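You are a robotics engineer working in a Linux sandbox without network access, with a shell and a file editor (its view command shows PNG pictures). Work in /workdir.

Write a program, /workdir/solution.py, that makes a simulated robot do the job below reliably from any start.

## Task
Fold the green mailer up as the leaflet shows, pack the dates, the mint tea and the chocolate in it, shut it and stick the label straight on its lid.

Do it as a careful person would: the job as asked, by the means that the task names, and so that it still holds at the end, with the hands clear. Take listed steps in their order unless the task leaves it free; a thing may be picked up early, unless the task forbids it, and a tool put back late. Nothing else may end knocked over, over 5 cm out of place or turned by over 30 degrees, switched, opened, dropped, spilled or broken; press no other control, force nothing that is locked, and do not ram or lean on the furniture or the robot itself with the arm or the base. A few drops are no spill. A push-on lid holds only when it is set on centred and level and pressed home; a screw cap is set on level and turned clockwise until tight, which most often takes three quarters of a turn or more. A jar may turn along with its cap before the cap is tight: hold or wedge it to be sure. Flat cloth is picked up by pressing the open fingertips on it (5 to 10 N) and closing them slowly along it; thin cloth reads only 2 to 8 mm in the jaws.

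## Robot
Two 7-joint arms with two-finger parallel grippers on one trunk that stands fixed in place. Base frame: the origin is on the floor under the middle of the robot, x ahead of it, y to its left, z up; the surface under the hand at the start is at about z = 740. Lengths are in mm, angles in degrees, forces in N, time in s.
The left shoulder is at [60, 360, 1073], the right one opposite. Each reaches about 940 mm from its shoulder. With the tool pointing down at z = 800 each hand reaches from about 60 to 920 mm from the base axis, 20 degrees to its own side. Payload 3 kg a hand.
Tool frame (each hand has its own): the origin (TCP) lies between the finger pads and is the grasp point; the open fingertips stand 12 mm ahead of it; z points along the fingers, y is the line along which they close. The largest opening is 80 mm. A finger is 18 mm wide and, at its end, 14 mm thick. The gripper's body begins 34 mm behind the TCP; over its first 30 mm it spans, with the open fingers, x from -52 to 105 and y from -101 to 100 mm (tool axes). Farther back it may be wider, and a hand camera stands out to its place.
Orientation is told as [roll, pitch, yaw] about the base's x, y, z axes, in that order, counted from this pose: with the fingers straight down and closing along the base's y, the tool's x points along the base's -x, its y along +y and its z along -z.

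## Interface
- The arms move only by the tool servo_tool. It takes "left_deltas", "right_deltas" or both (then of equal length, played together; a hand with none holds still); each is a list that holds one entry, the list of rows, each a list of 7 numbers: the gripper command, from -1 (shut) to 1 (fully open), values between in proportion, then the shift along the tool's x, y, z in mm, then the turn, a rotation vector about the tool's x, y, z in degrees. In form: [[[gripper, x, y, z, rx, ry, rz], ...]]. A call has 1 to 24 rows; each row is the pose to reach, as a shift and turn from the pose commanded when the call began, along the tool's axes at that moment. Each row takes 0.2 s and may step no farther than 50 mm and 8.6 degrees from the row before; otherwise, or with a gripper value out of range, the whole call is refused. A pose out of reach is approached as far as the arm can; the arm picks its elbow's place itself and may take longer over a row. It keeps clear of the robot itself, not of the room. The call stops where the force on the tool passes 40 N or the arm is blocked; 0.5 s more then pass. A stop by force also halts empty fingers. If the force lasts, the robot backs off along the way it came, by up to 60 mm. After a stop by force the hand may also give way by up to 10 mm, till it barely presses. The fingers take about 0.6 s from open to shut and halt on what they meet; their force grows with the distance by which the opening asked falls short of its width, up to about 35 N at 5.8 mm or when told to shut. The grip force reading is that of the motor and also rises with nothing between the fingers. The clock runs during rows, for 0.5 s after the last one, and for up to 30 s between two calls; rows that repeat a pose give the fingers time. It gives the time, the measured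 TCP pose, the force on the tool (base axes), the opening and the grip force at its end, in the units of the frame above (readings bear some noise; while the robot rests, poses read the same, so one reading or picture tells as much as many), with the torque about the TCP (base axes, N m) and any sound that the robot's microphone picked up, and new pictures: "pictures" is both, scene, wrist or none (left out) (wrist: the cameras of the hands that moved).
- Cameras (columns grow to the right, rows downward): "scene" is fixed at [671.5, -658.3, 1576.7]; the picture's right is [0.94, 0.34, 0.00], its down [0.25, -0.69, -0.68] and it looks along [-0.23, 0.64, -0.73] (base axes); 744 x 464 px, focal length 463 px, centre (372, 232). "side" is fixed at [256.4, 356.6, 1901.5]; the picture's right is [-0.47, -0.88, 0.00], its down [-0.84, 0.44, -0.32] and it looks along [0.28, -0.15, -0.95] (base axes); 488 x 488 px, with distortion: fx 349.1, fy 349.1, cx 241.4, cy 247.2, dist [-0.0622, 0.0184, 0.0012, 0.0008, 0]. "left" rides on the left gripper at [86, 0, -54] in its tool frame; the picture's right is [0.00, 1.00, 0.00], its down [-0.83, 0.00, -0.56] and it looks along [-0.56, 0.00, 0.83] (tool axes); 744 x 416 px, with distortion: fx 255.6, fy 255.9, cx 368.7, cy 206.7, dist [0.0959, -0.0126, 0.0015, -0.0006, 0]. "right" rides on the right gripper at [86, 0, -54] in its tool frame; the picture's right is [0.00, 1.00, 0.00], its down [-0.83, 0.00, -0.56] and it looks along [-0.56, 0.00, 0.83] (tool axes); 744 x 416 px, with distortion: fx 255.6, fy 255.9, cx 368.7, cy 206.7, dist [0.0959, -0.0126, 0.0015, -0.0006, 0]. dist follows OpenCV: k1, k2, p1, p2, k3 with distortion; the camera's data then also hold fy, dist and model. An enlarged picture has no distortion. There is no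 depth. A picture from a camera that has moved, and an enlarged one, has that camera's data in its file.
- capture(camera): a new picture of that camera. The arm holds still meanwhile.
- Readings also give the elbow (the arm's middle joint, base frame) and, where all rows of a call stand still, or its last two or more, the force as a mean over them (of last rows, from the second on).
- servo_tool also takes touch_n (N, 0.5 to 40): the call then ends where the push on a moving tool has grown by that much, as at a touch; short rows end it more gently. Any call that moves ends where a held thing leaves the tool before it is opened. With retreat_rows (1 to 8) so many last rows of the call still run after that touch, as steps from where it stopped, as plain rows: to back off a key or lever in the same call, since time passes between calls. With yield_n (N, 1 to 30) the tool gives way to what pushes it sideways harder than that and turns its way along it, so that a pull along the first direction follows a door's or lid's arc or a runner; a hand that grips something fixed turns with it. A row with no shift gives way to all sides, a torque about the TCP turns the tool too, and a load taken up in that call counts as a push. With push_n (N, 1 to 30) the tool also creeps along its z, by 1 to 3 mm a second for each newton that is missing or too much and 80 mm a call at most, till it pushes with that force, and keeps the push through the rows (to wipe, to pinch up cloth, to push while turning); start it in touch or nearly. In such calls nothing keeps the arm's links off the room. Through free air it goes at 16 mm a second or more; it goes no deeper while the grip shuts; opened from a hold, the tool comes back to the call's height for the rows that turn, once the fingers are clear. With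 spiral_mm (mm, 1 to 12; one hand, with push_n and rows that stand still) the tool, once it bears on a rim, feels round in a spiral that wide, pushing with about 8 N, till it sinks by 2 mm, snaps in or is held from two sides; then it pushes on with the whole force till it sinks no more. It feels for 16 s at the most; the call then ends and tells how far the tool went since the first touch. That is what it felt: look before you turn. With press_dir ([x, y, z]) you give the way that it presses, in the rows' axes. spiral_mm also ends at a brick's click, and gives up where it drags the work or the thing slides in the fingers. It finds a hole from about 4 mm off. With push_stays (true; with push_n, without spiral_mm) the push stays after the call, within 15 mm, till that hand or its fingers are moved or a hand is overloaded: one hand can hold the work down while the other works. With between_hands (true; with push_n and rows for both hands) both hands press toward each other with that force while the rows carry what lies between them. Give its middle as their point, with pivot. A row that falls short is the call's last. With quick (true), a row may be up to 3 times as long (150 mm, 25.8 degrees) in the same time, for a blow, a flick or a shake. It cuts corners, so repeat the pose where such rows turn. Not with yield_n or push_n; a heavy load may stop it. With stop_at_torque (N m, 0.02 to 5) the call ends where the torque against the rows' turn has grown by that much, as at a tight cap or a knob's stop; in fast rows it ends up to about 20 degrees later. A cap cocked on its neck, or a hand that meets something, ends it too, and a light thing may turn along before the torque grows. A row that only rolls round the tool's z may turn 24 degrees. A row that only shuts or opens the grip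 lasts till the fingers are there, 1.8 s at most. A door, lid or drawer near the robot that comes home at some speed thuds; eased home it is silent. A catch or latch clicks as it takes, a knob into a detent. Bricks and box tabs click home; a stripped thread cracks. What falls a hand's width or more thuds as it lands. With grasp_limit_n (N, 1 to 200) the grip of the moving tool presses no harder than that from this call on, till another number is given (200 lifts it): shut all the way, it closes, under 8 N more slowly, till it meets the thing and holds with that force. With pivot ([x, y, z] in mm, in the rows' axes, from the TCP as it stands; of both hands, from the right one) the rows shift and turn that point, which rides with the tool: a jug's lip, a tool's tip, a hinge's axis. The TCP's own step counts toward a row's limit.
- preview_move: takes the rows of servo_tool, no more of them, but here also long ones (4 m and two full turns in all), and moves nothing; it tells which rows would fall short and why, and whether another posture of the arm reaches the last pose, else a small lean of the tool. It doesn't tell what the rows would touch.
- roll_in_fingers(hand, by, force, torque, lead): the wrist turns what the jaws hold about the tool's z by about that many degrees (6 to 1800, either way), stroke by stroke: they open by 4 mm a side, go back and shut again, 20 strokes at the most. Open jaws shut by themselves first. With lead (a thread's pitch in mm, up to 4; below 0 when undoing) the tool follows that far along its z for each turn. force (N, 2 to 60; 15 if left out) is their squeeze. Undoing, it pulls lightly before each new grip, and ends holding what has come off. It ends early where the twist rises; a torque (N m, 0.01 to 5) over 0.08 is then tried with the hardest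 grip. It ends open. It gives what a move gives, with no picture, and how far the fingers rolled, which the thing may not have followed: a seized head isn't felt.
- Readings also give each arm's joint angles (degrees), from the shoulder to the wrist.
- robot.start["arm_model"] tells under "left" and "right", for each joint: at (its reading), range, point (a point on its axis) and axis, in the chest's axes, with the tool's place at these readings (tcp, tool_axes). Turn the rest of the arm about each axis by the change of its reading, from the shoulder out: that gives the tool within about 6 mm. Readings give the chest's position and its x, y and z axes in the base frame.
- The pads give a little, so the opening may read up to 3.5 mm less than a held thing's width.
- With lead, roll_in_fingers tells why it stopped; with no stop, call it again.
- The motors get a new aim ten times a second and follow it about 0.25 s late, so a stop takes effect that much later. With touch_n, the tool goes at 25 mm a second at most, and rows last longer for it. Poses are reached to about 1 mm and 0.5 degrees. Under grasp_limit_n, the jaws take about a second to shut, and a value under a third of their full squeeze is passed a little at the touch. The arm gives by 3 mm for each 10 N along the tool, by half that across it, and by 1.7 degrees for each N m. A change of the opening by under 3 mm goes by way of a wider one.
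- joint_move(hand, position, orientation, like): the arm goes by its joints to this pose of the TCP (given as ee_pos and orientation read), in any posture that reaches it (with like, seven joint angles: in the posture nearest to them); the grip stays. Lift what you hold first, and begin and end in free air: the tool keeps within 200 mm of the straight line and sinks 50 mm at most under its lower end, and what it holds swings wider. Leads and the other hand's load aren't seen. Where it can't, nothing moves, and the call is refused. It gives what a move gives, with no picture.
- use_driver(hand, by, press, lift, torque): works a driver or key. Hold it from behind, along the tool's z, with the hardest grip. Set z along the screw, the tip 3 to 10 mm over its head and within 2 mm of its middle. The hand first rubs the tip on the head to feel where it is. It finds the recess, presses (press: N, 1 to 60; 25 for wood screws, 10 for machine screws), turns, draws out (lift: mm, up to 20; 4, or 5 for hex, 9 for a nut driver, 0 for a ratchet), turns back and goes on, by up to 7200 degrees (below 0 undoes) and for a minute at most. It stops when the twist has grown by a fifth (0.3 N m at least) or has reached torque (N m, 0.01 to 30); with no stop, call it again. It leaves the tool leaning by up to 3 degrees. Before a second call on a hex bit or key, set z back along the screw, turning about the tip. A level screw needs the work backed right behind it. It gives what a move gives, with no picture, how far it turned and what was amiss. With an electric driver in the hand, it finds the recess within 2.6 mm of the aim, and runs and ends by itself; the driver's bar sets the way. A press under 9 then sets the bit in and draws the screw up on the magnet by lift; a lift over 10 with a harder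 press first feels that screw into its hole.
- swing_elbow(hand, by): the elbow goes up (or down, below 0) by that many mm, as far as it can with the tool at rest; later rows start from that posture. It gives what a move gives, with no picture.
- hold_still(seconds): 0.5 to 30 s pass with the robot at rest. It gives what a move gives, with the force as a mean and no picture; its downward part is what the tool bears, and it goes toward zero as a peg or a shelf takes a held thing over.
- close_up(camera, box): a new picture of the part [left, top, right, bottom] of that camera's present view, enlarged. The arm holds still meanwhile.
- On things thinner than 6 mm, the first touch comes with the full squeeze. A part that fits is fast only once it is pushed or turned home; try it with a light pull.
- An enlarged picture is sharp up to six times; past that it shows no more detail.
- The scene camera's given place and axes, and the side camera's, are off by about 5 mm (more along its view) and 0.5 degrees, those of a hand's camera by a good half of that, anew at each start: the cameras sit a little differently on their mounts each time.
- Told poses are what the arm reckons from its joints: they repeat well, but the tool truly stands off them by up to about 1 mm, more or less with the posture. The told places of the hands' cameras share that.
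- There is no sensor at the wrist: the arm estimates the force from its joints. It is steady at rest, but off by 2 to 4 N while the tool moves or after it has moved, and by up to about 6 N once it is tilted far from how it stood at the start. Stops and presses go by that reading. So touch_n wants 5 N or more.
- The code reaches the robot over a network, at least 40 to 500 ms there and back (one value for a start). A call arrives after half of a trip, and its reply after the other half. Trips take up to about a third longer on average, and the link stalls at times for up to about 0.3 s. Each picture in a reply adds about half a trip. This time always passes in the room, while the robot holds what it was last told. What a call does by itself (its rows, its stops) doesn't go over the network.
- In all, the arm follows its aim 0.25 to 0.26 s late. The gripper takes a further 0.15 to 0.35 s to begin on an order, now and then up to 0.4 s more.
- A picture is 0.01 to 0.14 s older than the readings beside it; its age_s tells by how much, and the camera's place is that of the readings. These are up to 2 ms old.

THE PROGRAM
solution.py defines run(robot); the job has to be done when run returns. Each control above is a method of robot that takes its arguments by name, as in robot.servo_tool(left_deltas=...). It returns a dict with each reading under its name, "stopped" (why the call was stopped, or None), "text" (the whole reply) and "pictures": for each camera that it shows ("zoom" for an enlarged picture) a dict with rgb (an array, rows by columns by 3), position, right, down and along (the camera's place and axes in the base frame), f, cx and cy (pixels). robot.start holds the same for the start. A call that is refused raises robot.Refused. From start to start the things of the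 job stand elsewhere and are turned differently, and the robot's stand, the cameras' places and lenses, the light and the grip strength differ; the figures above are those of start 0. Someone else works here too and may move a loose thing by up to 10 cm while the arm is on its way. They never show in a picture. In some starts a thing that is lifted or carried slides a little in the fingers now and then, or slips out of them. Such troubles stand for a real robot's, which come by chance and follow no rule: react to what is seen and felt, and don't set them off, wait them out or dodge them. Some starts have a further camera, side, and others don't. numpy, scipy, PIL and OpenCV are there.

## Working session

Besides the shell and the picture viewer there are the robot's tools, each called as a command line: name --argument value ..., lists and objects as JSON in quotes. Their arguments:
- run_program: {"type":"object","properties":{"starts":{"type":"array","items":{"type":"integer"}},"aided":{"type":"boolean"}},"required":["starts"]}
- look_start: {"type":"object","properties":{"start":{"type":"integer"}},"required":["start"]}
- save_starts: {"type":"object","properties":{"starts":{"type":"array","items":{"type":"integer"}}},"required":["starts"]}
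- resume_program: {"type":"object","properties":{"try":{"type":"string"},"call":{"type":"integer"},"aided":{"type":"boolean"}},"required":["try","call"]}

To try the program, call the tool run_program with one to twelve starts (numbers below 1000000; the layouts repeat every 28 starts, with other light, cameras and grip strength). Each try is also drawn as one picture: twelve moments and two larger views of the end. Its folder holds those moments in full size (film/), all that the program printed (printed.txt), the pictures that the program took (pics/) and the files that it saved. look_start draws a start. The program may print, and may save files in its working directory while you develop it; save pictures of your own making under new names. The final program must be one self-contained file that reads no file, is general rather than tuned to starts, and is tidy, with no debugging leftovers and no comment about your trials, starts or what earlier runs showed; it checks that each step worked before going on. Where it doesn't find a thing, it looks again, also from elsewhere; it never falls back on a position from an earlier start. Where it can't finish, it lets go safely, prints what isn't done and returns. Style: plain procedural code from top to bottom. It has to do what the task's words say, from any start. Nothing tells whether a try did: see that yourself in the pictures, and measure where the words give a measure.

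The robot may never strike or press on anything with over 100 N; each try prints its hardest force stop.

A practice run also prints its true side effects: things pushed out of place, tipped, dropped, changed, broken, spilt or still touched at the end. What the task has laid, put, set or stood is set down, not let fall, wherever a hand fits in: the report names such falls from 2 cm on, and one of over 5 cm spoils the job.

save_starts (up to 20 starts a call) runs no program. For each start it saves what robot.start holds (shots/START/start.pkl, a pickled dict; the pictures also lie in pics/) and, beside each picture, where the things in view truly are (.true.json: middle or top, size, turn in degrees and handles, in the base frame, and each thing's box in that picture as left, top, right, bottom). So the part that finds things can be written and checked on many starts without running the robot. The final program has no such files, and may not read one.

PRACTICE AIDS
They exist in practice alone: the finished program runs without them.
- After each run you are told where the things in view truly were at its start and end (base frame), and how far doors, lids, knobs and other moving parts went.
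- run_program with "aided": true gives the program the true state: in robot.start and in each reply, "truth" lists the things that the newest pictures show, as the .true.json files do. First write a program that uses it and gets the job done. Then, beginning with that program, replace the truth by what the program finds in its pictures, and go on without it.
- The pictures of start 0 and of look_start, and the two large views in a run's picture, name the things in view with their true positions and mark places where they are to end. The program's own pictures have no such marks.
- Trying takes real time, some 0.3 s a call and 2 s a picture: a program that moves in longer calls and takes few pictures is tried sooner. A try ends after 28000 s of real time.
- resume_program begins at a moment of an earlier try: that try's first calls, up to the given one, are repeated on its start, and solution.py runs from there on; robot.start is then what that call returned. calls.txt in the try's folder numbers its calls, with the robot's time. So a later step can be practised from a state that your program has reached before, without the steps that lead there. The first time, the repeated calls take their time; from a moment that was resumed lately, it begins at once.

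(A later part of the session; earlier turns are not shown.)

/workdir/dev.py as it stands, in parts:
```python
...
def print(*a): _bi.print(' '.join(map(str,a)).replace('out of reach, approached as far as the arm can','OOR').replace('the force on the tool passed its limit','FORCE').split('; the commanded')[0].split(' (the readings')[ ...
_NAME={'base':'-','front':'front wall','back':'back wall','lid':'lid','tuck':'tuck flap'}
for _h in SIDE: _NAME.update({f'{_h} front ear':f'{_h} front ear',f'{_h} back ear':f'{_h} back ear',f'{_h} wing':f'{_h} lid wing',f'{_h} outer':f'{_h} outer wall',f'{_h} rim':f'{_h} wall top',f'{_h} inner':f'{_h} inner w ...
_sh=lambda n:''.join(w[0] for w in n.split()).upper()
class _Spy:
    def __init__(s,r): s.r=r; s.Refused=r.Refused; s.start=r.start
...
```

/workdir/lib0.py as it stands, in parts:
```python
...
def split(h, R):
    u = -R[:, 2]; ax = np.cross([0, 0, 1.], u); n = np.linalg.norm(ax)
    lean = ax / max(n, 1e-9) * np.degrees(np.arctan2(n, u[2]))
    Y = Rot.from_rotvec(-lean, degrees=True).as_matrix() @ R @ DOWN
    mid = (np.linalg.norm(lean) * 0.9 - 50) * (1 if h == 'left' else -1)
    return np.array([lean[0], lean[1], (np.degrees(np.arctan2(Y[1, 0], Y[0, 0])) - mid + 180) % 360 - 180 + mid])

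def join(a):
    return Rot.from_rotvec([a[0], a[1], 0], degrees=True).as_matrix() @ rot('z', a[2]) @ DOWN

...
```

```bash
cd /workdir && cat tf.py; python3 tf.py '075_start52' 7 left FW,BW,LOW,LWT,LIW,LFE,LBE,box "" 75 | tail -52
```

```text
"""tf.py RUN step [hand] [keys]: per call, the hand's tip/force and chosen true folds"""
import json,sys,glob,numpy as np
from scipy.spatial.transform import Rotation as R
AB=lambda n:''.join(w[0] for w in n.replace('green mailer','').split()).upper()
hand=sys.argv[3]; keys=sys.argv[4].split(','); only=sys.argv[5] if len(sys.argv)>5 else ''; nmax=int(sys.argv[6]) if len(sys.argv)>6 else 99
for d in sorted(glob.glob(f'/workdir/runs/{sys.argv[1]}')):
    print('==',d.split('/')[-1]); k=0; M=None
    for l in open(d+'/trace.jsonl'):
        r=json.loads(l); t=r.get('truth') or []; t=t['things'] if isinstance(t,dict) else t
        M=next((x for x in t if x['name']=='green mailer'),M)
        if r['step']!=int(sys.argv[2]) or not r['where'] or only not in r['where'][-1] or k>=nmax: continue
        k+=1; T={AB(x['name']):x['now'] for x in t if 'now' in x}; Z=R.from_euler('z',M['yaw']+90,degrees=True).inv(); o=[]
        for h in hand.split(','):
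            p=np.array(r[h+'_ee_pos'])+R.from_euler('xyz',r[h+'_orientation'],degrees=True).apply([0,0,-12]); p=Z.apply(p-[*M['centre'][:2],740])
            o.append('(%.0f,%.0f,%.0f)'%tuple(p)+'g%.0f'%r[h+'_grip_width']+' F(%.0f,%.0f,%.0f)'%tuple(Z.apply(r[h+'_contact_force'])))
        print(r['n'],r['where'][-1].split(':')[1],*o,*[f'{a}={T[a]:.0f}' for a in keys if a in T],r.get('heard') or '',*(['box',M['centre'][:2],M['yaw']+90,M['tilt']] if 'box' in keys else []))
187 1131 (-12,99,36)g16 F(1,-0,2) FW=84 BW=80 LOW=90 LWT=64 LIW=110 LFE=89 LBE=89  box [448.0, -44.0] -1.0 0
188 1134 (-12,100,39)g16 F(0,-0,0) FW=84 BW=80 LOW=90 LWT=62 LIW=114 LFE=90 LBE=90  box [448.0, -44.0] -1.0 0
189 1135 (-12,99,36)g9 F(-1,4,2) FW=84 BW=80 LOW=90 LWT=63 LIW=117 LFE=90 LBE=90  box [448.0, -44.0] -1.0 0
190 1125 (-14,99,37)g9 F(0,-7,-3) FW=84 BW=80 LOW=90 LWT=62 LIW=117 LFE=90 LBE=90  box [448.0, -43.0] -1.0 0
191 1129 (-13,100,36)g9 F(-3,-2,15) FW=84 BW=80 LOW=90 LWT=62 LIW=117 LFE=90 LBE=90  box [448.0, -43.0] -1.0 0
192 1130 (-13,100,36)g9 F(-5,-0,23) FW=84 BW=80 LOW=90 LWT=62 LIW=117 LFE=90 LBE=90  box [448.0, -43.0] -1.0 0
193 1131 (-12,100,36)g16 F(1,-2,2) FW=84 BW=80 LOW=90 LWT=61 LIW=113 LFE=90 LBE=90  box [448.0, -44.0] -1.0 0
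194 1134 (-12,103,40)g16 F(-0,-2,3) FW=84 BW=80 LOW=90 LWT=60 LIW=117 LFE=90 LBE=90  box [448.0, -44.0] -1.0 0
195 1135 (-13,100,37)g9 F(-0,5,6) FW=84 BW=80 LOW=90 LWT=61 LIW=118 LFE=90 LBE=90  box [449.0, -44.0] -1.0 0
196 1125 (-12,100,38)g9 F(-1,-11,-3) FW=84 BW=80 LOW=90 LWT=61 LIW=119 LFE=90 LBE=90  box [448.0, -42.0] 0.0 0
197 1129 (-12,100,37)g9 F(-6,-7,16) FW=84 BW=80 LOW=90 LWT=61 LIW=119 LFE=90 LBE=90  box [448.0, -42.0] 0.0 0
198 1130 (-13,100,37)g9 F(-6,-5,22) FW=84 BW=80 LOW=90 LWT=62 LIW=118 LFE=90 LBE=90  box [448.0, -42.0] -1.0 0
199 1131 (-13,100,37)g16 F(1,-2,2) FW=84 BW=80 LOW=90 LWT=60 LIW=114 LFE=90 LBE=90  box [448.0, -42.0] -1.0 0
200 1134 (-13,103,40)g16 F(1,-4,-0) FW=84 BW=80 LOW=90 LWT=61 LIW=119 LFE=90 LBE=90  box [448.0, -42.0] -1.0 0
201 1135 (-13,100,37)g9 F(1,4,3) FW=84 BW=80 LOW=90 LWT=61 LIW=119 LFE=90 LBE=90  box [449.0, -43.0] -1.0 0
202 1125 (-11,100,37)g9 F(1,-7,-3) FW=84 BW=80 LOW=90 LWT=61 LIW=119 LFE=90 LBE=90  box [448.0, -43.0] 0.0 0
203 1129 (-11,100,37)g9 F(-4,-2,14) FW=84 BW=80 LOW=90 LWT=61 LIW=119 LFE=90 LBE=90  box [448.0, -43.0] 0.0 0
204 1130 (-12,100,37)g9 F(-6,0,23) FW=84 BW=80 LOW=90 LWT=61 LIW=118 LFE=90 LBE=90  box [448.0, -43.0] -1.0 0
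205 1131 (-12,100,37)g16 F(-0,-2,2) FW=84 BW=80 LOW=90 LWT=60 LIW=114 LFE=90 LBE=90  box [448.0, -43.0] -1.0 0
206 1134 (-12,101,40)g16 F(0,-2,-1) FW=84 BW=80 LOW=90 LWT=59 LIW=117 LFE=90 LBE=90  box [448.0, -43.0] -1.0 0
207 1135 (-12,100,37)g9 F(1,4,2) FW=84 BW=80 LOW=90 LWT=61 LIW=119 LFE=90 LBE=90  box [448.0, -44.0] -1.0 0
208 1125 (-11,100,38)g9 F(1,-12,-4) FW=84 BW=80 LOW=90 LWT=61 LIW=119 LFE=90 LBE=90  box [448.0, -41.0] 0.0 0
209 1129 (-11,100,37)g9 F(-4,-10,13) FW=84 BW=80 LOW=90 LWT=61 LIW=119 LFE=90 LBE=90  box [448.0, -41.0] 0.0 0
210 1130 (-10,101,32)g9 F(-4,-8,22) FW=84 BW=80 LOW=90 LWT=69 LIW=111 LFE=90 LBE=90  box [448.0, -41.0] 0.0 0
211 1131 (-10,100,33)g16 F(1,-2,2) FW=84 BW=80 LOW=90 LWT=64 LIW=111 LFE=90 LBE=90  box [448.0, -41.0] 0.0 0
212 1134 (-11,104,33)g17 F(0,-5,-2) FW=84 BW=80 LOW=90 LWT=66 LIW=114 LFE=90 LBE=90  box [448.0, -41.0] 0.0 0
213 1135 (-13,100,37)g9 F(1,2,2) FW=85 BW=80 LOW=90 LWT=61 LIW=119 LFE=90 LBE=90  box [449.0, -43.0] -1.0 0
215 779 (-13,98,38)g21 F(1,-2,2) FW=84 BW=80 LOW=90 LWT=58 LIW=110 LFE=89 LBE=89  box [449.0, -43.0] -1.0 0
216 784 (-13,98,148)g21 F(1,0,-0) FW=84 LWT=39 LIW=72 LFE=86 LBE=86  box [449.0, -43.0] -1.0 0
217 765 (-20,198,171)g80 F(0,-1,1) FW=84 BW=80 LWT=39 LIW=72  box [449.0, -43.0] -1.0 0
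218 253 (-20,198,171)g80 F(0,0,1) FW=84 BW=80 LWT=39 LIW=72  box [449.0, -43.0] -1.0 0
219 244 (-20,199,171)g80 F(1,-2,1) FW=84 BW=80 LWT=39 LIW=72  box [449.0, -43.0] -1.0 0
220 779 (-19,198,171)g80 F(-0,-2,2) FW=84 BW=80 LWT=39 LIW=72  box [448.0, -43.0] -1.0 0
221 784 (-19,199,171)g80 F(1,-0,2) FW=84 LOW=51 LWT=39 LIW=72 LFE=86  box [448.0, -43.0] -1.0 0
222 765 (-19,199,171)g80 F(2,-1,1) LOW=51 LWT=39 LIW=72 LFE=86  box [448.0, -43.0] -1.0 0
225 792 (-19,199,171)g80 F(1,-1,1) FW=84 BW=80 LWT=39 LIW=72  box [448.0, -43.0] -1.0 0
228 818 (-19,199,171)g80 F(1,1,2) FW=84 BW=80 LWT=39 LIW=72  box [448.0, -43.0] -1.0 0
229 820 (-23,199,171)g80 F(1,-0,2) FW=87 BW=80 LWT=39 LIW=72  box [452.0, -43.0] -1.0 0
230 231 (-23,199,171)g80 F(1,-0,2) FW=87 BW=80 LWT=39 LIW=72  box [452.0, -43.0] -1.0 0
231 231 (-23,199,171)g80 F(1,-0,3) FW=88 BW=80 LWT=39 LIW=72  box [452.0, -43.0] -1.0 0
232 231 (-23,199,171)g80 F(2,-0,2) FW=87 BW=80 LWT=39 LIW=72  box [452.0, -43.0] -1.0 0
233 237 (-23,199,171)g80 F(3,-1,2) FW=88 BW=80 LWT=39 LIW=72  box [452.0, -43.0] -1.0 0
234 765 (-21,199,170)g80 F(-1,0,3) FW=88 BW=80 LWT=39 LIW=72  box [452.0, -43.0] -1.0 0
237 1071 (102,132,114)g2 F(1,-1,3) FW=87 BW=80 LOW=51 LWT=39 LIW=72 LBE=86  box [452.0, -43.0] -1.0 0
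238 1072 (57,133,118)g2 F(1,-1,1) FW=87 BW=89 LOW=51 LWT=39 LIW=72 LBE=86  box [452.0, -43.0] -1.0 0
239 1073 (79,189,178)g2 F(1,-0,2) FW=87 BW=89 LWT=39  box [452.0, -43.0] -1.0 0
240 765 (-20,279,170)g80 F(-1,0,2) FW=87 BW=88 LFE=86  box [452.0, -43.0] -1.0 0
243 1112 (-20,146,80)g56 F(2,0,3) FW=87 BW=88 LOW=51 LWT=39 LIW=72 LFE=86 LBE=86  box [452.0, -43.0] -1.0 0
244 1113 (-13,78,64)g56 F(0,2,2) FW=87 BW=87 LOW=89 LWT=38 LIW=72 LFE=89 LBE=89  box [452.0, -43.0] -1.0 0
245 1113 (-13,76,44)g57 F(1,4,4) FW=87 BW=87 LOW=90 LWT=44 LIW=82 LFE=90 LBE=90  box [453.0, -43.0] -1.0 0
246 1116 (-13,80,37)g48 F(0,3,5) FW=87 BW=87 LOW=90 LWT=47 LIW=89 LFE=90 LBE=90  box [453.0, -44.0] -1.0 0
247 1116 (-12,84,37)g55 F(3,-1,3) FW=87 BW=86 LOW=86 LWT=47 LIW=90 LFE=89 LBE=89  box [453.0, -45.0] -1.0 0
```

```bash
cd /workdir && python3 tf.py '075_start52' 7 left FW,BW,LOW,LWT,LIW,LFE,LBE "" 24 | tail -17; python3 tf.py '075_start52' 7 left FW,BW,LOW,LWT,LIW "" 100 | tail -25;  python3 tf.py '075_start49' 7 left FW,BW,LOW,LWT,LIW "" 28 | tail -20
```

```text
167 237 (-30,238,43)g1 F(-1,-0,3) FW=85 BW=79 LOW=15 LWT=8 LIW=7 
168 1055 (-30,134,125)g1 F(-1,0,3) FW=85 BW=79 LOW=74 LWT=7 LIW=6 LFE=87 LBE=86 
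169 260 (-30,135,125)g1 F(-1,0,3) FW=85 BW=79 LOW=74 LWT=6 LIW=6 LFE=87 LBE=86 
170 1057 (-30,257,83)g1 F(1,-0,1) FW=85 BW=79 LWT=1 LIW=1 
171 765 (-20,277,170)g80 F(1,1,2) FW=85 BW=79 LIW=1 LFE=86 
174 1071 (102,132,113)g2 F(-0,-1,3) FW=85 BW=79 LOW=37 LWT=1 LIW=1 LBE=86 
175 1072 (57,132,117)g2 F(0,-0,3) FW=85 BW=90 LOW=37 LWT=1 LIW=1 LBE=86 
176 1073 (80,188,177)g2 F(1,-0,2) FW=85 BW=90 LIW=1 
177 765 (-18,279,170)g80 F(-1,-0,2) FW=85 BW=90 LIW=1 LFE=86 
180 1102 (-17,288,74)g80 F(-0,-2,3) FW=85 BW=90 LWT=1 LIW=1 
181 1103 (-21,159,130)g80 F(-0,-0,1) FW=84 BW=80 LOW=84 LWT=9 LIW=6 LFE=88 LBE=88 
182 1104 (-19,103,66)g80 F(2,-0,3) FW=84 BW=80 LOW=90 LWT=69 LIW=41 LFE=90 LBE=90 
183 1105 (-13,100,36)g9 F(1,-0,0) FW=84 BW=80 LOW=90 LWT=68 LIW=112 LFE=90 LBE=90 
184 1125 (-13,99,37)g9 F(1,-4,-1) FW=84 BW=80 LOW=90 LWT=68 LIW=112 LFE=90 LBE=90 
185 1129 (-13,100,36)g9 F(-3,-1,12) FW=84 BW=80 LOW=90 LWT=68 LIW=112 LFE=90 LBE=90 
186 1130 (-12,100,36)g9 F(-6,2,21) FW=84 BW=80 LOW=90 LWT=68 LIW=112 LFE=90 LBE=90 
187 1131 (-12,99,36)g16 F(1,-0,2) FW=84 BW=80 LOW=90 LWT=64 LIW=110 LFE=89 LBE=89 
248 1116 (-12,86,35)g40 F(1,-1,2) FW=87 BW=86 LOW=89 LWT=50 LIW=96 
249 1116 (-13,89,35)g32 F(1,0,2) FW=87 BW=86 LOW=90 LWT=52 LIW=100 
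250 1116 (-13,94,35)g24 F(0,-1,1) FW=87 BW=86 LOW=89 LWT=54 LIW=106 
251 1116 (-12,97,35)g16 F(1,-0,2) FW=87 BW=86 LOW=90 LWT=57 LIW=114 
252 1117 (-13,100,35)g9 F(0,-3,2) FW=87 BW=86 LOW=90 LWT=60 LIW=120 
253 1125 (-14,100,36)g9 F(-1,-7,-1) FW=87 BW=86 LOW=90 LWT=60 LIW=120 
254 1129 (-13,100,35)g9 F(-4,-4,10) FW=87 BW=86 LOW=90 LWT=60 LIW=120 
255 1130 (-13,100,35)g9 F(-6,-0,22) FW=87 BW=86 LOW=90 LWT=61 LIW=119 
256 1131 (-13,100,35)g16 F(0,-1,3) FW=87 BW=86 LOW=90 LWT=60 LIW=115 
257 1134 (-14,100,37)g16 F(-1,-3,2) FW=86 BW=86 LOW=90 LWT=60 LIW=114 
258 1135 (-13,100,37)g9 F(2,5,2) FW=86 BW=86 LOW=90 LWT=61 LIW=119 
259 1125 (-14,100,38)g9 F(1,-4,-3) FW=86 BW=86 LOW=90 LWT=61 LIW=119 
260 1129 (-13,100,37)g9 F(-2,-2,14) FW=86 BW=86 LOW=90 LWT=61 LIW=119 
261 1130 (-14,100,37)g9 F(-7,2,23) FW=86 BW=86 LOW=90 LWT=61 LIW=119 
262 1131 (-13,100,37)g16 F(1,-1,3) FW=86 BW=86 LOW=90 LWT=60 LIW=114 
263 1134 (-13,102,39)g16 F(-1,-2,-0) FW=86 BW=86 LOW=90 LWT=59 LIW=117 
264 1135 (-13,100,38)g9 F(2,4,4) FW=86 BW=86 LOW=90 LWT=61 LIW=119 
265 1125 (-11,100,38)g9 F(0,-8,-4) FW=86 BW=86 LOW=90 LWT=60 LIW=119 
266 1129 (-11,100,38)g9 F(-4,-6,13) FW=86 BW=86 LOW=90 LWT=60 LIW=119 
267 1130 (-11,100,38)g9 F(-6,-3,19) FW=86 BW=86 LOW=90 LWT=61 LIW=118 
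268 1131 (-11,100,38)g16 F(1,-2,1) FW=86 BW=86 LOW=90 LWT=60 LIW=114 
269 1134 (-14,102,40)g16 F(1,-3,-1) FW=86 BW=86 LOW=90 LWT=60 LIW=119 
270 1135 (-13,100,37)g9 F(2,6,7) FW=86 BW=86 LOW=90 LWT=61 LIW=119 
271 1125 (-11,100,37)g9 F(2,-4,-1) FW=86 BW=86 LOW=90 LWT=61 LIW=119 
272 1129 (-11,100,37)g9 F(-3,1,17) FW=86 BW=86 LOW=90 LWT=61 LIW=119 
170 1055 (-30,136,125)g2 F(-1,2,-1) FW=83 BW=80 LOW=73 LWT=7 LIW=7 
171 260 (-30,136,125)g2 F(-1,1,0) FW=82 BW=80 LOW=73 LWT=7 LIW=6 
172 1057 (-29,258,83)g2 F(-0,-1,-0) FW=82 BW=80 LWT=1 LIW=1 
173 765 (-18,278,171)g80 F(-1,1,-1) FW=82 BW=80 LIW=1 
176 1071 (102,133,113)g2 F(-1,1,1) FW=82 BW=80 LOW=37 LWT=1 LIW=1 
177 1072 (57,133,117)g2 F(1,1,0) FW=83 BW=91 LOW=36 LWT=1 LIW=1 
178 1073 (80,188,177)g2 F(-0,-0,-1) FW=82 BW=90 LIW=1 
179 765 (-18,279,170)g80 F(2,-0,0) FW=82 BW=90 LIW=1 
182 1102 (-17,289,72)g80 F(0,-0,0) FW=82 BW=90 LWT=1 LIW=1 
183 1103 (-22,157,131)g80 F(2,1,0) FW=82 BW=75 LOW=84 LWT=8 LIW=7 
184 1104 (-21,103,67)g80 F(-0,-1,3) FW=82 BW=76 LOW=90 LWT=62 LIW=48 
185 1105 (-13,100,36)g9 F(0,3,1) FW=82 BW=76 LOW=90 LWT=66 LIW=114 
186 1125 (-13,100,37)g9 F(-0,-5,-2) FW=82 BW=76 LOW=90 LWT=61 LIW=118 
187 1129 (-13,100,36)g9 F(-3,-2,10) FW=82 BW=76 LOW=90 LWT=59 LIW=120 
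188 1130 (-12,99,33)g10 F(-5,1,24) FW=82 BW=76 LOW=90 LWT=57 LIW=121 
189 1131 (-12,99,33)g16 F(-0,-2,0) FW=82 BW=76 LOW=90 LWT=52 LIW=121 
190 1134 (-13,100,35)g16 F(-2,-3,-1) FW=82 BW=76 LOW=90 LWT=54 LIW=121 
191 1135 (-12,100,36)g9 F(0,3,-0) FW=82 BW=77 LOW=90 LWT=58 LIW=122 
192 1125 (-13,100,37)g9 F(-1,-6,-3) FW=82 BW=77 LOW=90 LWT=58 LIW=121 
193 1129 (-13,100,35)g9 F(-4,-0,9) FW=82 BW=77 LOW=90 LWT=59 LIW=121 
```

```bash
cd /workdir && for s in 29 33 50 55; do python3 tf.py "075_start$s" 7 left FW,BW,LOW,LWT,LIW "" 28 | tail -n +12 | head -14; echo; done
```

```text
155 1057 (-31,259,82)g3 F(-1,-3,1) FW=86 BW=77 LOW=36 LWT=1 LIW=1 
156 765 (-21,279,169)g80 F(0,-1,1) FW=86 BW=77 LIW=1 
159 1071 (108,134,111)g2 F(0,-0,2) FW=86 BW=77 LOW=36 LWT=1 LIW=1 
160 1072 (58,133,117)g2 F(2,-1,2) FW=88 BW=93 LOW=36 LWT=1 LIW=1 
161 1073 (80,189,177)g2 F(-1,-4,2) FW=86 BW=88 LIW=1 
162 765 (-18,278,170)g80 F(3,-1,1) FW=86 BW=88 LIW=1 
165 1102 (-19,288,73)g80 F(1,0,1) FW=86 BW=88 LWT=1 LIW=1 
166 1103 (-18,157,131)g80 F(0,1,0) FW=86 BW=88 LOW=81 LWT=11 LIW=12 
167 1104 (-18,103,66)g80 F(1,-0,3) FW=86 BW=87 LOW=90 LWT=88 LIW=18 
168 1105 (-12,96,38)g15 F(1,-3,3) FW=86 BW=87 LOW=90 LWT=77 LIW=93 
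169 1124 (-12,98,38)g11 F(1,-5,-1) FW=86 BW=87 LOW=90 LWT=62 LIW=118 
170 1125 (-10,100,38)g9 F(2,0,-2) FW=86 BW=87 LOW=90 LWT=72 LIW=108 
171 1129 (-10,100,38)g9 F(-3,3,14) FW=86 BW=87 LOW=90 LWT=72 LIW=108 
172 1130 (-9,100,30)g9 F(-3,5,23) FW=86 BW=87 LOW=90 LWT=90 LIW=90 click

151 260 (-29,135,124)g2 F(1,1,1) FW=87 BW=77 LOW=74 LWT=7 LIW=6 
152 1057 (-29,258,83)g2 F(1,-2,-0) FW=87 BW=77 LOW=37 LWT=1 LIW=1 
153 765 (-19,278,171)g80 F(1,-1,-1) FW=87 BW=77 LIW=1 
156 1071 (109,133,111)g2 F(1,-1,0) FW=87 BW=77 LOW=37 LWT=1 LIW=1 
157 1072 (57,132,117)g2 F(4,-1,2) FW=89 BW=91 LOW=36 LWT=1 LIW=1 
158 1073 (79,188,178)g2 F(0,-2,1) FW=87 BW=88 LIW=1 
159 765 (-20,278,171)g80 F(2,-1,-2) FW=87 BW=88 LIW=1 
162 1102 (-19,288,73)g80 F(-2,-1,-1) FW=87 BW=88 LWT=1 LIW=1 
163 1103 (-19,156,132)g80 F(-2,1,-0) FW=87 BW=87 LOW=84 LWT=9 LIW=8 
164 1104 (-18,102,67)g80 F(-2,-2,-0) FW=87 BW=87 LOW=89 LWT=92 LIW=14 
165 1105 (-12,97,38)g16 F(-1,-5,3) FW=87 BW=87 LOW=90 LWT=78 LIW=91 
166 1124 (-12,99,38)g11 F(2,-5,-1) FW=87 BW=87 LOW=90 LWT=69 LIW=111 
167 1125 (-12,100,38)g9 F(-1,0,-3) FW=87 BW=87 LOW=90 LWT=79 LIW=101 
168 1129 (-13,100,38)g9 F(-3,3,16) FW=87 BW=87 LOW=90 LWT=79 LIW=101 

182 1057 (-32,259,82)g2 F(-3,2,2) FW=87 BW=79 LWT=1 LIW=1 
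183 765 (-21,278,171)g80 F(-1,0,2) FW=87 BW=79 LIW=1 
186 1071 (103,133,112)g2 F(-1,4,3) FW=87 BW=79 LOW=37 LWT=1 LIW=1 
187 1072 (57,134,117)g2 F(2,2,2) FW=89 BW=91 LOW=34 LWT=1 LIW=1 
188 1073 (79,190,177)g2 F(-2,3,1) FW=87 BW=88 LIW=1 
189 765 (-19,279,170)g80 F(0,1,0) FW=87 BW=88 LIW=1 
192 1102 (-18,291,67)g80 F(-1,-0,1) FW=87 BW=88 LWT=1 LIW=1 
193 1103 (-19,158,131)g80 F(-1,3,-1) FW=87 BW=86 LOW=82 LWT=10 LIW=11 
194 1104 (-19,101,67)g80 F(-0,-2,2) FW=87 BW=86 LOW=90 LWT=87 LIW=18 
195 1105 (-13,97,37)g17 F(-2,-5,0) FW=86 BW=86 LOW=89 LWT=82 LIW=86 
196 1124 (-14,98,38)g11 F(-2,-5,-1) FW=86 BW=86 LOW=90 LWT=66 LIW=114 
197 1125 (-13,100,38)g9 F(0,-1,-5) FW=87 BW=86 LOW=90 LWT=76 LIW=104 
198 1129 (-13,100,37)g9 F(-5,3,13) FW=86 BW=86 LOW=90 LWT=76 LIW=104 
199 1130 (-12,100,30)g10 F(-6,4,21) FW=86 BW=86 LOW=90 LWT=90 LIW=90 click

166 1057 (-32,257,83)g2 F(-1,-3,-1) FW=87 BW=78 LOW=37 LWT=1 LIW=1 
167 765 (-21,277,170)g80 F(-0,-0,1) FW=87 BW=78 LIW=1 
170 1071 (109,129,112)g1 F(-1,-0,1) FW=87 BW=78 LWT=1 LIW=1 
171 1072 (59,130,118)g1 F(2,-1,0) FW=87 BW=93 LOW=37 LWT=1 LIW=1 
172 1073 (83,185,178)g1 F(-0,-1,-1) FW=87 BW=88 LIW=1 
173 765 (-15,277,171)g80 F(-0,-1,1) FW=86 BW=88 LIW=1 
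176 1102 (-15,285,75)g80 F(-1,-1,2) FW=86 BW=88 LWT=1 LIW=1 
177 1103 (-20,155,132)g80 F(-1,2,1) FW=86 BW=87 LOW=82 LWT=11 LIW=12 
178 1104 (-17,100,67)g80 F(-1,-1,3) FW=86 BW=87 LOW=90 LWT=85 LIW=20 
179 1105 (-13,98,38)g12 F(-2,4,2) FW=86 BW=87 LOW=90 LWT=70 LIW=104 
180 1124 (-11,99,39)g11 F(0,-3,-1) FW=86 BW=87 LOW=90 LWT=61 LIW=119 
181 1125 (-11,100,39)g9 F(-1,1,-3) FW=86 BW=87 LOW=90 LWT=71 LIW=109 
182 1129 (-11,100,38)g9 F(-5,5,15) FW=86 BW=87 LOW=90 LWT=71 LIW=109 
183 1130 (-12,100,30)g9 F(-4,7,22) FW=86 BW=87 LOW=90 LWT=90 LIW=91 click
```

```bash
cd /workdir && for s in 52 49 29 55; do python3 tf.py "075_start$s" 7 left FW,BW,L,LLW,LOW,LBE,LFE,RBE,box "" 22 | tail -n +12 | tail -10; echo; done; python3 tf.py "075_start47" 10 right FW,BW,L,RLW,ROW,RBE,LBE,LIW,box "" 22
```

```text
174 1071 (102,132,113)g2 F(-0,-1,3) FW=85 BW=79 LLW=-0 LOW=37 LBE=86 RBE=-10  box [447.0, -45.0] -1.0 0
175 1072 (57,132,117)g2 F(0,-0,3) FW=85 BW=90 LLW=6 LOW=37 LBE=86  box [447.0, -45.0] -1.0 0
176 1073 (80,188,177)g2 F(1,-0,2) FW=85 BW=90 L=11 LLW=1 RBE=-10  box [447.0, -45.0] -1.0 0
177 765 (-18,279,170)g80 F(-1,-0,2) FW=85 BW=90 L=11 LFE=86 RBE=-10  box [447.0, -45.0] -1.0 0
180 1102 (-17,288,74)g80 F(-0,-2,3) FW=85 BW=90 L=11 RBE=-10  box [447.0, -45.0] -1.0 0
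181 1103 (-21,159,130)g80 F(-0,-0,1) FW=84 BW=80 LLW=-1 LOW=84 LBE=88 LFE=88  box [448.0, -47.0] -2.0 0
182 1104 (-19,103,66)g80 F(2,-0,3) FW=84 BW=80 LLW=-1 LOW=90 LBE=90 LFE=90  box [448.0, -46.0] -1.0 0
183 1105 (-13,100,36)g9 F(1,-0,0) FW=84 BW=80 LLW=-1 LOW=90 LBE=90 LFE=90  box [448.0, -46.0] -1.0 0
184 1125 (-13,99,37)g9 F(1,-4,-1) FW=84 BW=80 LLW=-1 LOW=90 LBE=90 LFE=90  box [448.0, -44.0] -1.0 1
185 1129 (-13,100,36)g9 F(-3,-1,12) FW=84 BW=80 LLW=-1 LOW=90 LBE=90 LFE=90  box [448.0, -44.0] -1.0 0

176 1071 (102,133,113)g2 F(-1,1,1) FW=82 BW=80 LLW=0 LOW=37 LBE=86 RBE=-11  box [469.0, 31.0] -1.0 0
177 1072 (57,133,117)g2 F(1,1,0) FW=83 BW=91 LLW=5 LOW=36 LBE=86  box [469.0, 31.0] -1.0 1
178 1073 (80,188,177)g2 F(-0,-0,-1) FW=82 BW=90 L=11 LLW=1 RBE=-11  box [469.0, 31.0] -1.0 0
179 765 (-18,279,170)g80 F(2,-0,0) FW=82 BW=90 L=11 LFE=86 RBE=-11  box [469.0, 31.0] -1.0 0
182 1102 (-17,289,72)g80 F(0,-0,0) FW=82 BW=90 L=11 RBE=-11  box [469.0, 31.0] -1.0 0
183 1103 (-22,157,131)g80 F(2,1,0) FW=82 BW=75 LLW=6 LOW=84 LBE=88 LFE=88  box [470.0, 30.0] -2.0 0
184 1104 (-21,103,67)g80 F(-0,-1,3) FW=82 BW=76 LLW=6 LOW=90 LBE=92 LFE=89  box [470.0, 30.0] -2.0 0
185 1105 (-13,100,36)g9 F(0,3,1) FW=82 BW=76 LLW=6 LOW=90 LBE=90 LFE=90  box [470.0, 32.0] -1.0 0
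186 1125 (-13,100,37)g9 F(-0,-5,-2) FW=82 BW=76 LLW=6 LOW=90 LBE=90 LFE=90  box [470.0, 32.0] -1.0 0
187 1129 (-13,100,36)g9 F(-3,-2,10) FW=82 BW=76 LLW=6 LOW=90 LBE=90 LFE=90  box [470.0, 32.0] -1.0 0

159 1071 (108,134,111)g2 F(0,-0,2) FW=86 BW=77 LLW=1 LOW=36 LBE=88 RBE=-9  box [463.0, 21.0] 0.0 0
160 1072 (58,133,117)g2 F(2,-1,2) FW=88 BW=93 LLW=9 LOW=36 LBE=88 RBE=-9  box [463.0, 22.0] 0.0 1
161 1073 (80,189,177)g2 F(-1,-4,2) FW=86 BW=88 L=1 LLW=2 RBE=-9  box [463.0, 22.0] 0.0 0
162 765 (-18,278,170)g80 F(3,-1,1) FW=86 BW=88 L=1 LFE=84 RBE=-9  box [463.0, 22.0] 0.0 0
165 1102 (-19,288,73)g80 F(1,0,1) FW=86 BW=88 L=1 RBE=-9  box [463.0, 22.0] 0.0 0
166 1103 (-18,157,131)g80 F(0,1,0) FW=86 BW=88 LLW=2 LOW=81 LBE=88 LFE=88  box [463.0, 21.0] 0.0 0
167 1104 (-18,103,66)g80 F(1,-0,3) FW=86 BW=87 LLW=1 LOW=90 LBE=90 LFE=89  box [463.0, 21.0] 0.0 0
168 1105 (-12,96,38)g15 F(1,-3,3) FW=86 BW=87 LLW=1 LOW=90 LBE=90 LFE=90  box [463.0, 24.0] 0.0 0
169 1124 (-12,98,38)g11 F(1,-5,-1) FW=86 BW=87 LLW=1 LOW=90 LBE=90 LFE=90  box [463.0, 24.0] 0.0 0
170 1125 (-10,100,38)g9 F(2,0,-2) FW=86 BW=87 LLW=1 LOW=90 LBE=90 LFE=90  box [463.0, 24.0] 1.0 0

170 1071 (109,129,112)g1 F(-1,-0,1) FW=87 BW=78 L=1 LLW=0 LBE=89 RBE=-9  box [498.0, -17.0] -2.0 0
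171 1072 (59,130,118)g1 F(2,-1,0) FW=87 BW=93 LLW=10 LOW=37 LBE=89 RBE=-9  box [498.0, -17.0] -2.0 1
172 1073 (83,185,178)g1 F(-0,-1,-1) FW=87 BW=88 L=2 LLW=1 RBE=-9  box [498.0, -17.0] -2.0 0
173 765 (-15,277,171)g80 F(-0,-1,1) FW=86 BW=88 L=2 LFE=87 RBE=-9  box [498.0, -17.0] -2.0 0
176 1102 (-15,285,75)g80 F(-1,-1,2) FW=86 BW=88 L=2 RBE=-9  box [498.0, -16.0] -2.0 0
177 1103 (-20,155,132)g80 F(-1,2,1) FW=86 BW=87 LLW=1 LOW=82 LBE=89 LFE=88  box [499.0, -17.0] -3.0 0
178 1104 (-17,100,67)g80 F(-1,-1,3) FW=86 BW=87 LLW=1 LOW=90 LBE=90 LFE=90  box [499.0, -17.0] -2.0 0
179 1105 (-13,98,38)g12 F(-2,4,2) FW=86 BW=87 LLW=1 LOW=90 LBE=91 LFE=90  box [499.0, -16.0] -3.0 0
180 1124 (-11,99,39)g11 F(0,-3,-1) FW=86 BW=87 LLW=1 LOW=90 LBE=90 LFE=90  box [499.0, -16.0] -2.0 0
181 1125 (-11,100,39)g9 F(-1,1,-3) FW=86 BW=87 LLW=1 LOW=90 LBE=90 LFE=90  box [499.0, -16.0] -2.0 0

== 075_start47
299 1049 (7,-187,70)g80 F(-1,0,0) FW=88 ROW=0 RBE=83 LIW=99  box [525.0, 56.0] 0.0 6
300 1050 (6,-187,70)g80 F(-2,0,0) FW=88 ROW=0 RBE=83 LIW=99  box [526.0, 56.0] 0.0 6
301 1051 (-34,-271,35)g2 F(-1,0,1) FW=87 BW=70 ROW=0 LBE=90 LIW=99  box [527.0, 56.0] 0.0 6
302 1052 (-35,-241,31)g2 F(-1,-1,1) FW=87 BW=70 ROW=1 LBE=90 LIW=99  box [527.0, 56.0] 0.0 6
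303 1053 (-30,-239,43)g2 F(-3,-0,-0) FW=87 BW=70 ROW=15 LBE=90 LIW=99  box [532.0, 59.0] 0.0 0
304 231 (-30,-239,43)g2 F(-2,-1,1) FW=87 BW=70 ROW=15 LBE=90 LIW=99  box [532.0, 59.0] 0.0 0
305 231 (-30,-239,43)g2 F(-2,-2,1) FW=87 BW=70 ROW=15 LBE=90 LIW=99  box [532.0, 59.0] 0.0 0
306 237 (-30,-239,43)g2 F(-1,-2,0) FW=87 BW=70 ROW=15 LBE=90 LIW=99  box [532.0, 59.0] 0.0 0
307 1055 (-31,-135,124)g2 F(-1,-0,1) FW=87 ROW=73 LBE=90 LIW=99  box [532.0, 59.0] 0.0 0
308 260 (-31,-135,124)g2 F(-1,-1,1) FW=87 ROW=74 LBE=90 LIW=99  box [532.0, 59.0] 0.0 0
309 1057 (-30,-259,83)g2 F(-1,0,1) FW=87 BW=70 ROW=36 LBE=90 LIW=99  box [532.0, 59.0] 0.0 0
310 765 (-20,-278,171)g80 F(-2,0,0) FW=87 BW=70 L=9 LBE=90 LIW=99  box [532.0, 58.0] 0.0 0
313 1071 (119,-132,108)g2 F(-1,-1,2) FW=87 BW=70 RLW=5 RBE=83 LBE=90 LIW=99  box [533.0, 58.0] 0.0 0
314 1072 (61,-131,117)g2 F(2,-0,1) FW=91 RLW=34 RBE=83 LBE=90 LIW=99  box [532.0, 57.0] -1.0 5
315 1073 (84,-186,178)g2 F(-2,-1,2) FW=91 BW=71 RLW=15 LBE=90 LIW=99  box [532.0, 57.0] -1.0 4
316 765 (-18,-278,170)g80 F(-2,-0,1) FW=91 BW=70 L=11 LBE=90 LIW=99  box [532.0, 57.0] 0.0 4
320 779 (-18,-277,170)g80 F(-2,-0,0) FW=91 BW=70 L=11 LBE=90 LIW=99  box [532.0, 57.0] 0.0 4
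321 784 (-18,-277,170)g80 F(-2,-0,0) FW=91 BW=70 L=11 LBE=90 LIW=99  box [532.0, 57.0] 0.0 4
322 765 (-21,-199,171)g80 F(-1,-0,-1) FW=91 BW=70 RLW=15 LBE=90 LIW=99  box [532.0, 57.0] 0.0 4
323 779 (-18,-199,171)g80 F(-2,1,-1) FW=91 BW=70 RLW=14 LBE=90 LIW=99  box [530.0, 57.0] 0.0 0
324 784 (-18,-199,171)g80 F(-1,0,1) FW=91 L=10 RLW=14 LIW=99  box [530.0, 57.0] 0.0 0
325 765 (-18,-199,171)g80 F(-2,-1,-0) RLW=14 ROW=36 LBE=90 LIW=99  box [530.0, 57.0] 0.0 0
```

```bash
cd /workdir && python3 tf.py "075_start47" 7 left FW,BW,L,LLW,LOW,LWT,LIW,LBE "" 62 | tail -n +12 | awk 'NR<16 || NR>38'
```

```text
209 260 (-32,134,124)g1 F(0,3,1) FW=84 BW=80 LLW=-0 LOW=74 LWT=7 LIW=6 LBE=87 
210 1057 (-33,258,82)g2 F(-1,2,1) FW=84 BW=80 L=11 LWT=1 LIW=1 
211 765 (-23,278,170)g80 F(-0,2,-2) FW=84 BW=80 L=11 LIW=1 
214 1071 (101,134,114)g1 F(1,2,2) FW=84 BW=80 LLW=-0 LOW=36 LWT=1 LIW=1 LBE=87 
215 1072 (56,134,117)g1 F(2,3,0) FW=84 BW=92 LLW=4 LOW=36 LWT=1 LIW=1 LBE=87 
216 1073 (78,191,178)g1 F(0,2,1) FW=84 BW=90 L=11 LLW=1 LIW=1 
217 765 (-22,278,170)g80 F(2,1,0) FW=84 BW=90 L=11 LIW=1 
220 1102 (-15,288,74)g80 F(-2,1,-0) FW=84 BW=90 L=11 LWT=1 LIW=1 
221 1103 (-20,157,131)g80 F(0,4,-1) FW=84 BW=73 LLW=8 LOW=82 LWT=10 LIW=11 LBE=87 
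222 1104 (-19,102,67)g80 F(2,2,4) FW=84 BW=73 LLW=8 LOW=90 LWT=62 LIW=48 LBE=90 
223 1105 (-13,100,36)g9 F(-1,3,-1) FW=84 BW=72 LLW=8 LOW=90 LWT=69 LIW=111 LBE=90 
224 1125 (-14,99,37)g9 F(-0,-1,-4) FW=84 BW=72 LLW=8 LOW=90 LWT=68 LIW=112 LBE=90 
225 1129 (-13,100,36)g9 F(-1,-0,7) FW=84 BW=72 LLW=8 LOW=90 LWT=68 LIW=112 LBE=90 
226 1130 (-11,100,32)g9 F(-6,3,22) FW=84 BW=71 LLW=8 LOW=90 LWT=70 LIW=110 LBE=90 
227 1131 (-12,100,32)g16 F(3,0,1) FW=84 BW=71 LLW=8 LOW=90 LWT=68 LIW=107 LBE=89 
251 1131 (-13,101,31)g17 F(-2,2,3) FW=83 BW=70 LLW=8 LOW=90 LWT=81 LIW=99 LBE=90 
252 1155 (-12,102,82)g40 F(1,2,-1) FW=83 BW=70 LLW=8 LOW=90 LWT=81 LIW=99 LBE=90 
253 765 (-20,198,171)g80 F(1,1,-3) FW=83 BW=70 LLW=8 LWT=81 
```

```bash
cd /workdir && cat > x/lidset.py <<'E'
import json,sys,glob
for d in sorted(glob.glob(f'/workdir/runs/{sys.argv[1]}')):
    last=0; o=[]
    try: f=open(d+'/trace.jsonl')
    except: continue
    for l in f:
        r=json.loads(l); t=r.get('truth') or []; t=t['things'] if isinstance(t,dict) else t
        if r['step']>10: break
        T={x['name'][13:]:x['now'] for x in t if 'now' in x}
        if 'lid' in T and abs(T['lid']-last)>3: last=T['lid']; o.append(f"{r['n']}:{r['where'][-1] if r['where'] else ''} L={last:.0f} B={T.get('back wall',-1):.0f}")
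    print(d.split('/')[-1],' | '.join(o[:7]))
E
python3 x/lidset.py '075*'; python3 x/lidset.py '073*' | cut -c1-250
```

```text
075_start28 84:lift_by_edge:913 L=15 B=38 | 86:lift_by_edge:915 L=-1 B=11 | 105:fold_back_wall:976 L=13 B=-1 | 106:fold_back_wall:976 L=6 B=-1 | 107:fold_back_wall:976 L=1 B=129
075_start29 61:lift_by_edge:913 L=13 B=38 | 63:lift_by_edge:915 L=-0 B=12 | 82:fold_back_wall:976 L=13 B=-1 | 83:fold_back_wall:976 L=6 B=-1 | 84:fold_back_wall:976 L=1 B=129
075_start33 45:lift_by_edge:913 L=15 B=38 | 47:lift_by_edge:915 L=-0 B=12 | 82:fold_back_wall:976 L=12 B=60 | 83:fold_back_wall:976 L=6 B=-1 | 84:fold_back_wall:976 L=1 B=129
075_start41 80:lift_by_edge:913 L=14 B=37 | 82:lift_by_edge:915 L=-0 B=12 | 101:fold_back_wall:976 L=13 B=59 | 102:fold_back_wall:976 L=6 B=-1 | 103:fold_back_wall:976 L=1 B=129
075_start47 103:lift_by_edge:913 L=25 B=32 | 105:lift_by_edge:915 L=8 B=8 | 141:fold_back_wall:976 L=25 B=53 | 142:fold_back_wall:976 L=18 B=120 | 143:fold_back_wall:976 L=11 B=129
075_start49 81:lift_by_edge:913 L=25 B=32 | 83:lift_by_edge:915 L=8 B=8 | 103:fold_back_wall:976 L=24 B=54 | 104:fold_back_wall:976 L=17 B=121 | 105:fold_back_wall:976 L=11 B=130
075_start50 77:lift_by_edge:913 L=13 B=38 | 79:lift_by_edge:915 L=-1 B=11 | 114:fold_back_wall:976 L=12 B=-1 | 115:fold_back_wall:976 L=6 B=126 | 116:fold_back_wall:976 L=1 B=129
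075_start51 60:lift_by_edge:913 L=14 B=38 | 62:lift_by_edge:915 L=-1 B=12 | 81:fold_back_wall:976 L=12 B=-1 | 82:fold_back_wall:976 L=6 B=-1 | 83:fold_back_wall:976 L=1 B=130
075_start52 78:lift_by_edge:913 L=26 B=30 | 80:lift_by_edge:915 L=7 B=8 | 99:fold_back_wall:976 L=26 B=52 | 100:fold_back_wall:976 L=19 B=120 | 101:fold_back_wall:976 L=12 B=130
075_start53 45:lift_by_edge:913 L=15 B=38 | 47:lift_by_edge:915 L=-0 B=13 | 67:fold_back_wall:976 L=12 B=60 | 68:fold_back_wall:976 L=6 B=-1 | 69:fold_back_wall:976 L=1 B=130
075_start54 88:lift_by_edge:913 L=13 B=38 | 90:lift_by_edge:915 L=-0 B=12 | 142:fold_back_wall:976 L=13 B=61 | 143:fold_back_wall:976 L=6 B=-1 | 144:fold_back_wall:976 L=1 B=130
075_start55 60:lift_by_edge:913 L=14 B=38 | 62:lift_by_edge:915 L=-0 B=12 | 97:fold_back_wall:976 L=12 B=60 | 98:fold_back_wall:976 L=6 B=-1 | 99:fold_back_wall:976 L=1 B=130
073_start1 82:lift_by_edge:886 L=14 B=38 | 84:lift_by_edge:888 L=-0 B=12 | 103:fold_back_wall:949 L=13 B=-1 | 104:fold_back_wall:949 L=6 B=-1 | 105:fold_back_wall:949 L=1 B=128
073_start10 62:lift_by_edge:886 L=13 B=38 | 64:lift_by_edge:888 L=-1 B=11 | 100:fold_back_wall:949 L=12 B=-1 | 101:fold_back_wall:949 L=6 B=-1 | 102:fold_back_wall:949 L=1 B=130
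073_start11 62:lift_by_edge:886 L=14 B=38 | 64:lift_by_edge:888 L=-0 B=12 | 83:fold_back_wall:949 L=12 B=60 | 84:fold_back_wall:949 L=6 B=-1 | 85:fold_back_wall:949 L=1 B=129
073_start12 46:lift_by_edge:886 L=14 B=38 | 48:lift_by_edge:888 L=-1 B=12 | 84:fold_back_wall:949 L=13 B=60 | 85:fold_back_wall:949 L=6 B=-1 | 86:fold_back_wall:949 L=1 B=129
073_start13 62:lift_by_edge:886 L=14 B=38 | 64:lift_by_edge:888 L=-0 B=12 | 83:fold_back_wall:949 L=13 B=59 | 84:fold_back_wall:949 L=6 B=-1 | 85:fold_back_wall:949 L=1 B=129
073_start15 60:lift_by_edge:886 L=13 B=38 | 62:lift_by_edge:888 L=-1 B=12 | 81:fold_back_wall:949 L=13 B=-1 | 82:fold_back_wall:949 L=6 B=-1 | 83:fold_back_wall:949 L=1 B=128
073_start16 61:lift_by_edge:886 L=15 B=37 | 63:lift_by_edge:888 L=-0 B=12 | 98:fold_back_wall:949 L=12 B=-1 | 99:fold_back_wall:949 L=6 B=-1 | 100:fold_back_wall:949 L=1 B=130
073_start17 60:lift_by_edge:886 L=12 B=39 | 62:lift_by_edge:888 L=-1 B=12 | 98:fold_back_wall:949 L=13 B=60 | 99:fold_back_wall:949 L=6 B=126 | 100:fold_back_wall:949 L=1 B=129
073_start19 60:lift_by_edge:886 L=14 B=38 | 62:lift_by_edge:888 L=-1 B=12 | 98:fold_back_wall:949 L=13 B=60 | 99:fold_back_wall:949 L=6 B=127 | 100:fold_back_wall:949 L=1 B=130
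073_start4 99:lift_by_edge:886 L=15 B=38 | 101:lift_by_edge:888 L=-0 B=12 | 137:fold_back_wall:949 L=13 B=60 | 138:fold_back_wall:949 L=6 B=127 | 139:fold_back_wall:949 L=1 B=129
073_start7 61:lift_by_edge:886 L=14 B=38 | 63:lift_by_edge:888 L=-0 B=12 | 83:fold_back_wall:949 L=13 B=-1 | 84:fold_back_wall:949 L=6 B=-1 | 85:fold_back_wall:949 L=1 B=129
073_start8 79:lift_by_edge:886 L=15 B=37 | 81:lift_by_edge:888 L=-1 B=11 | 100:fold_back_wall:949 L=13 B=58 | 101:fold_back_wall:949 L=6 B=-1 | 102:fold_back_wall:949 L=1 B=129
```

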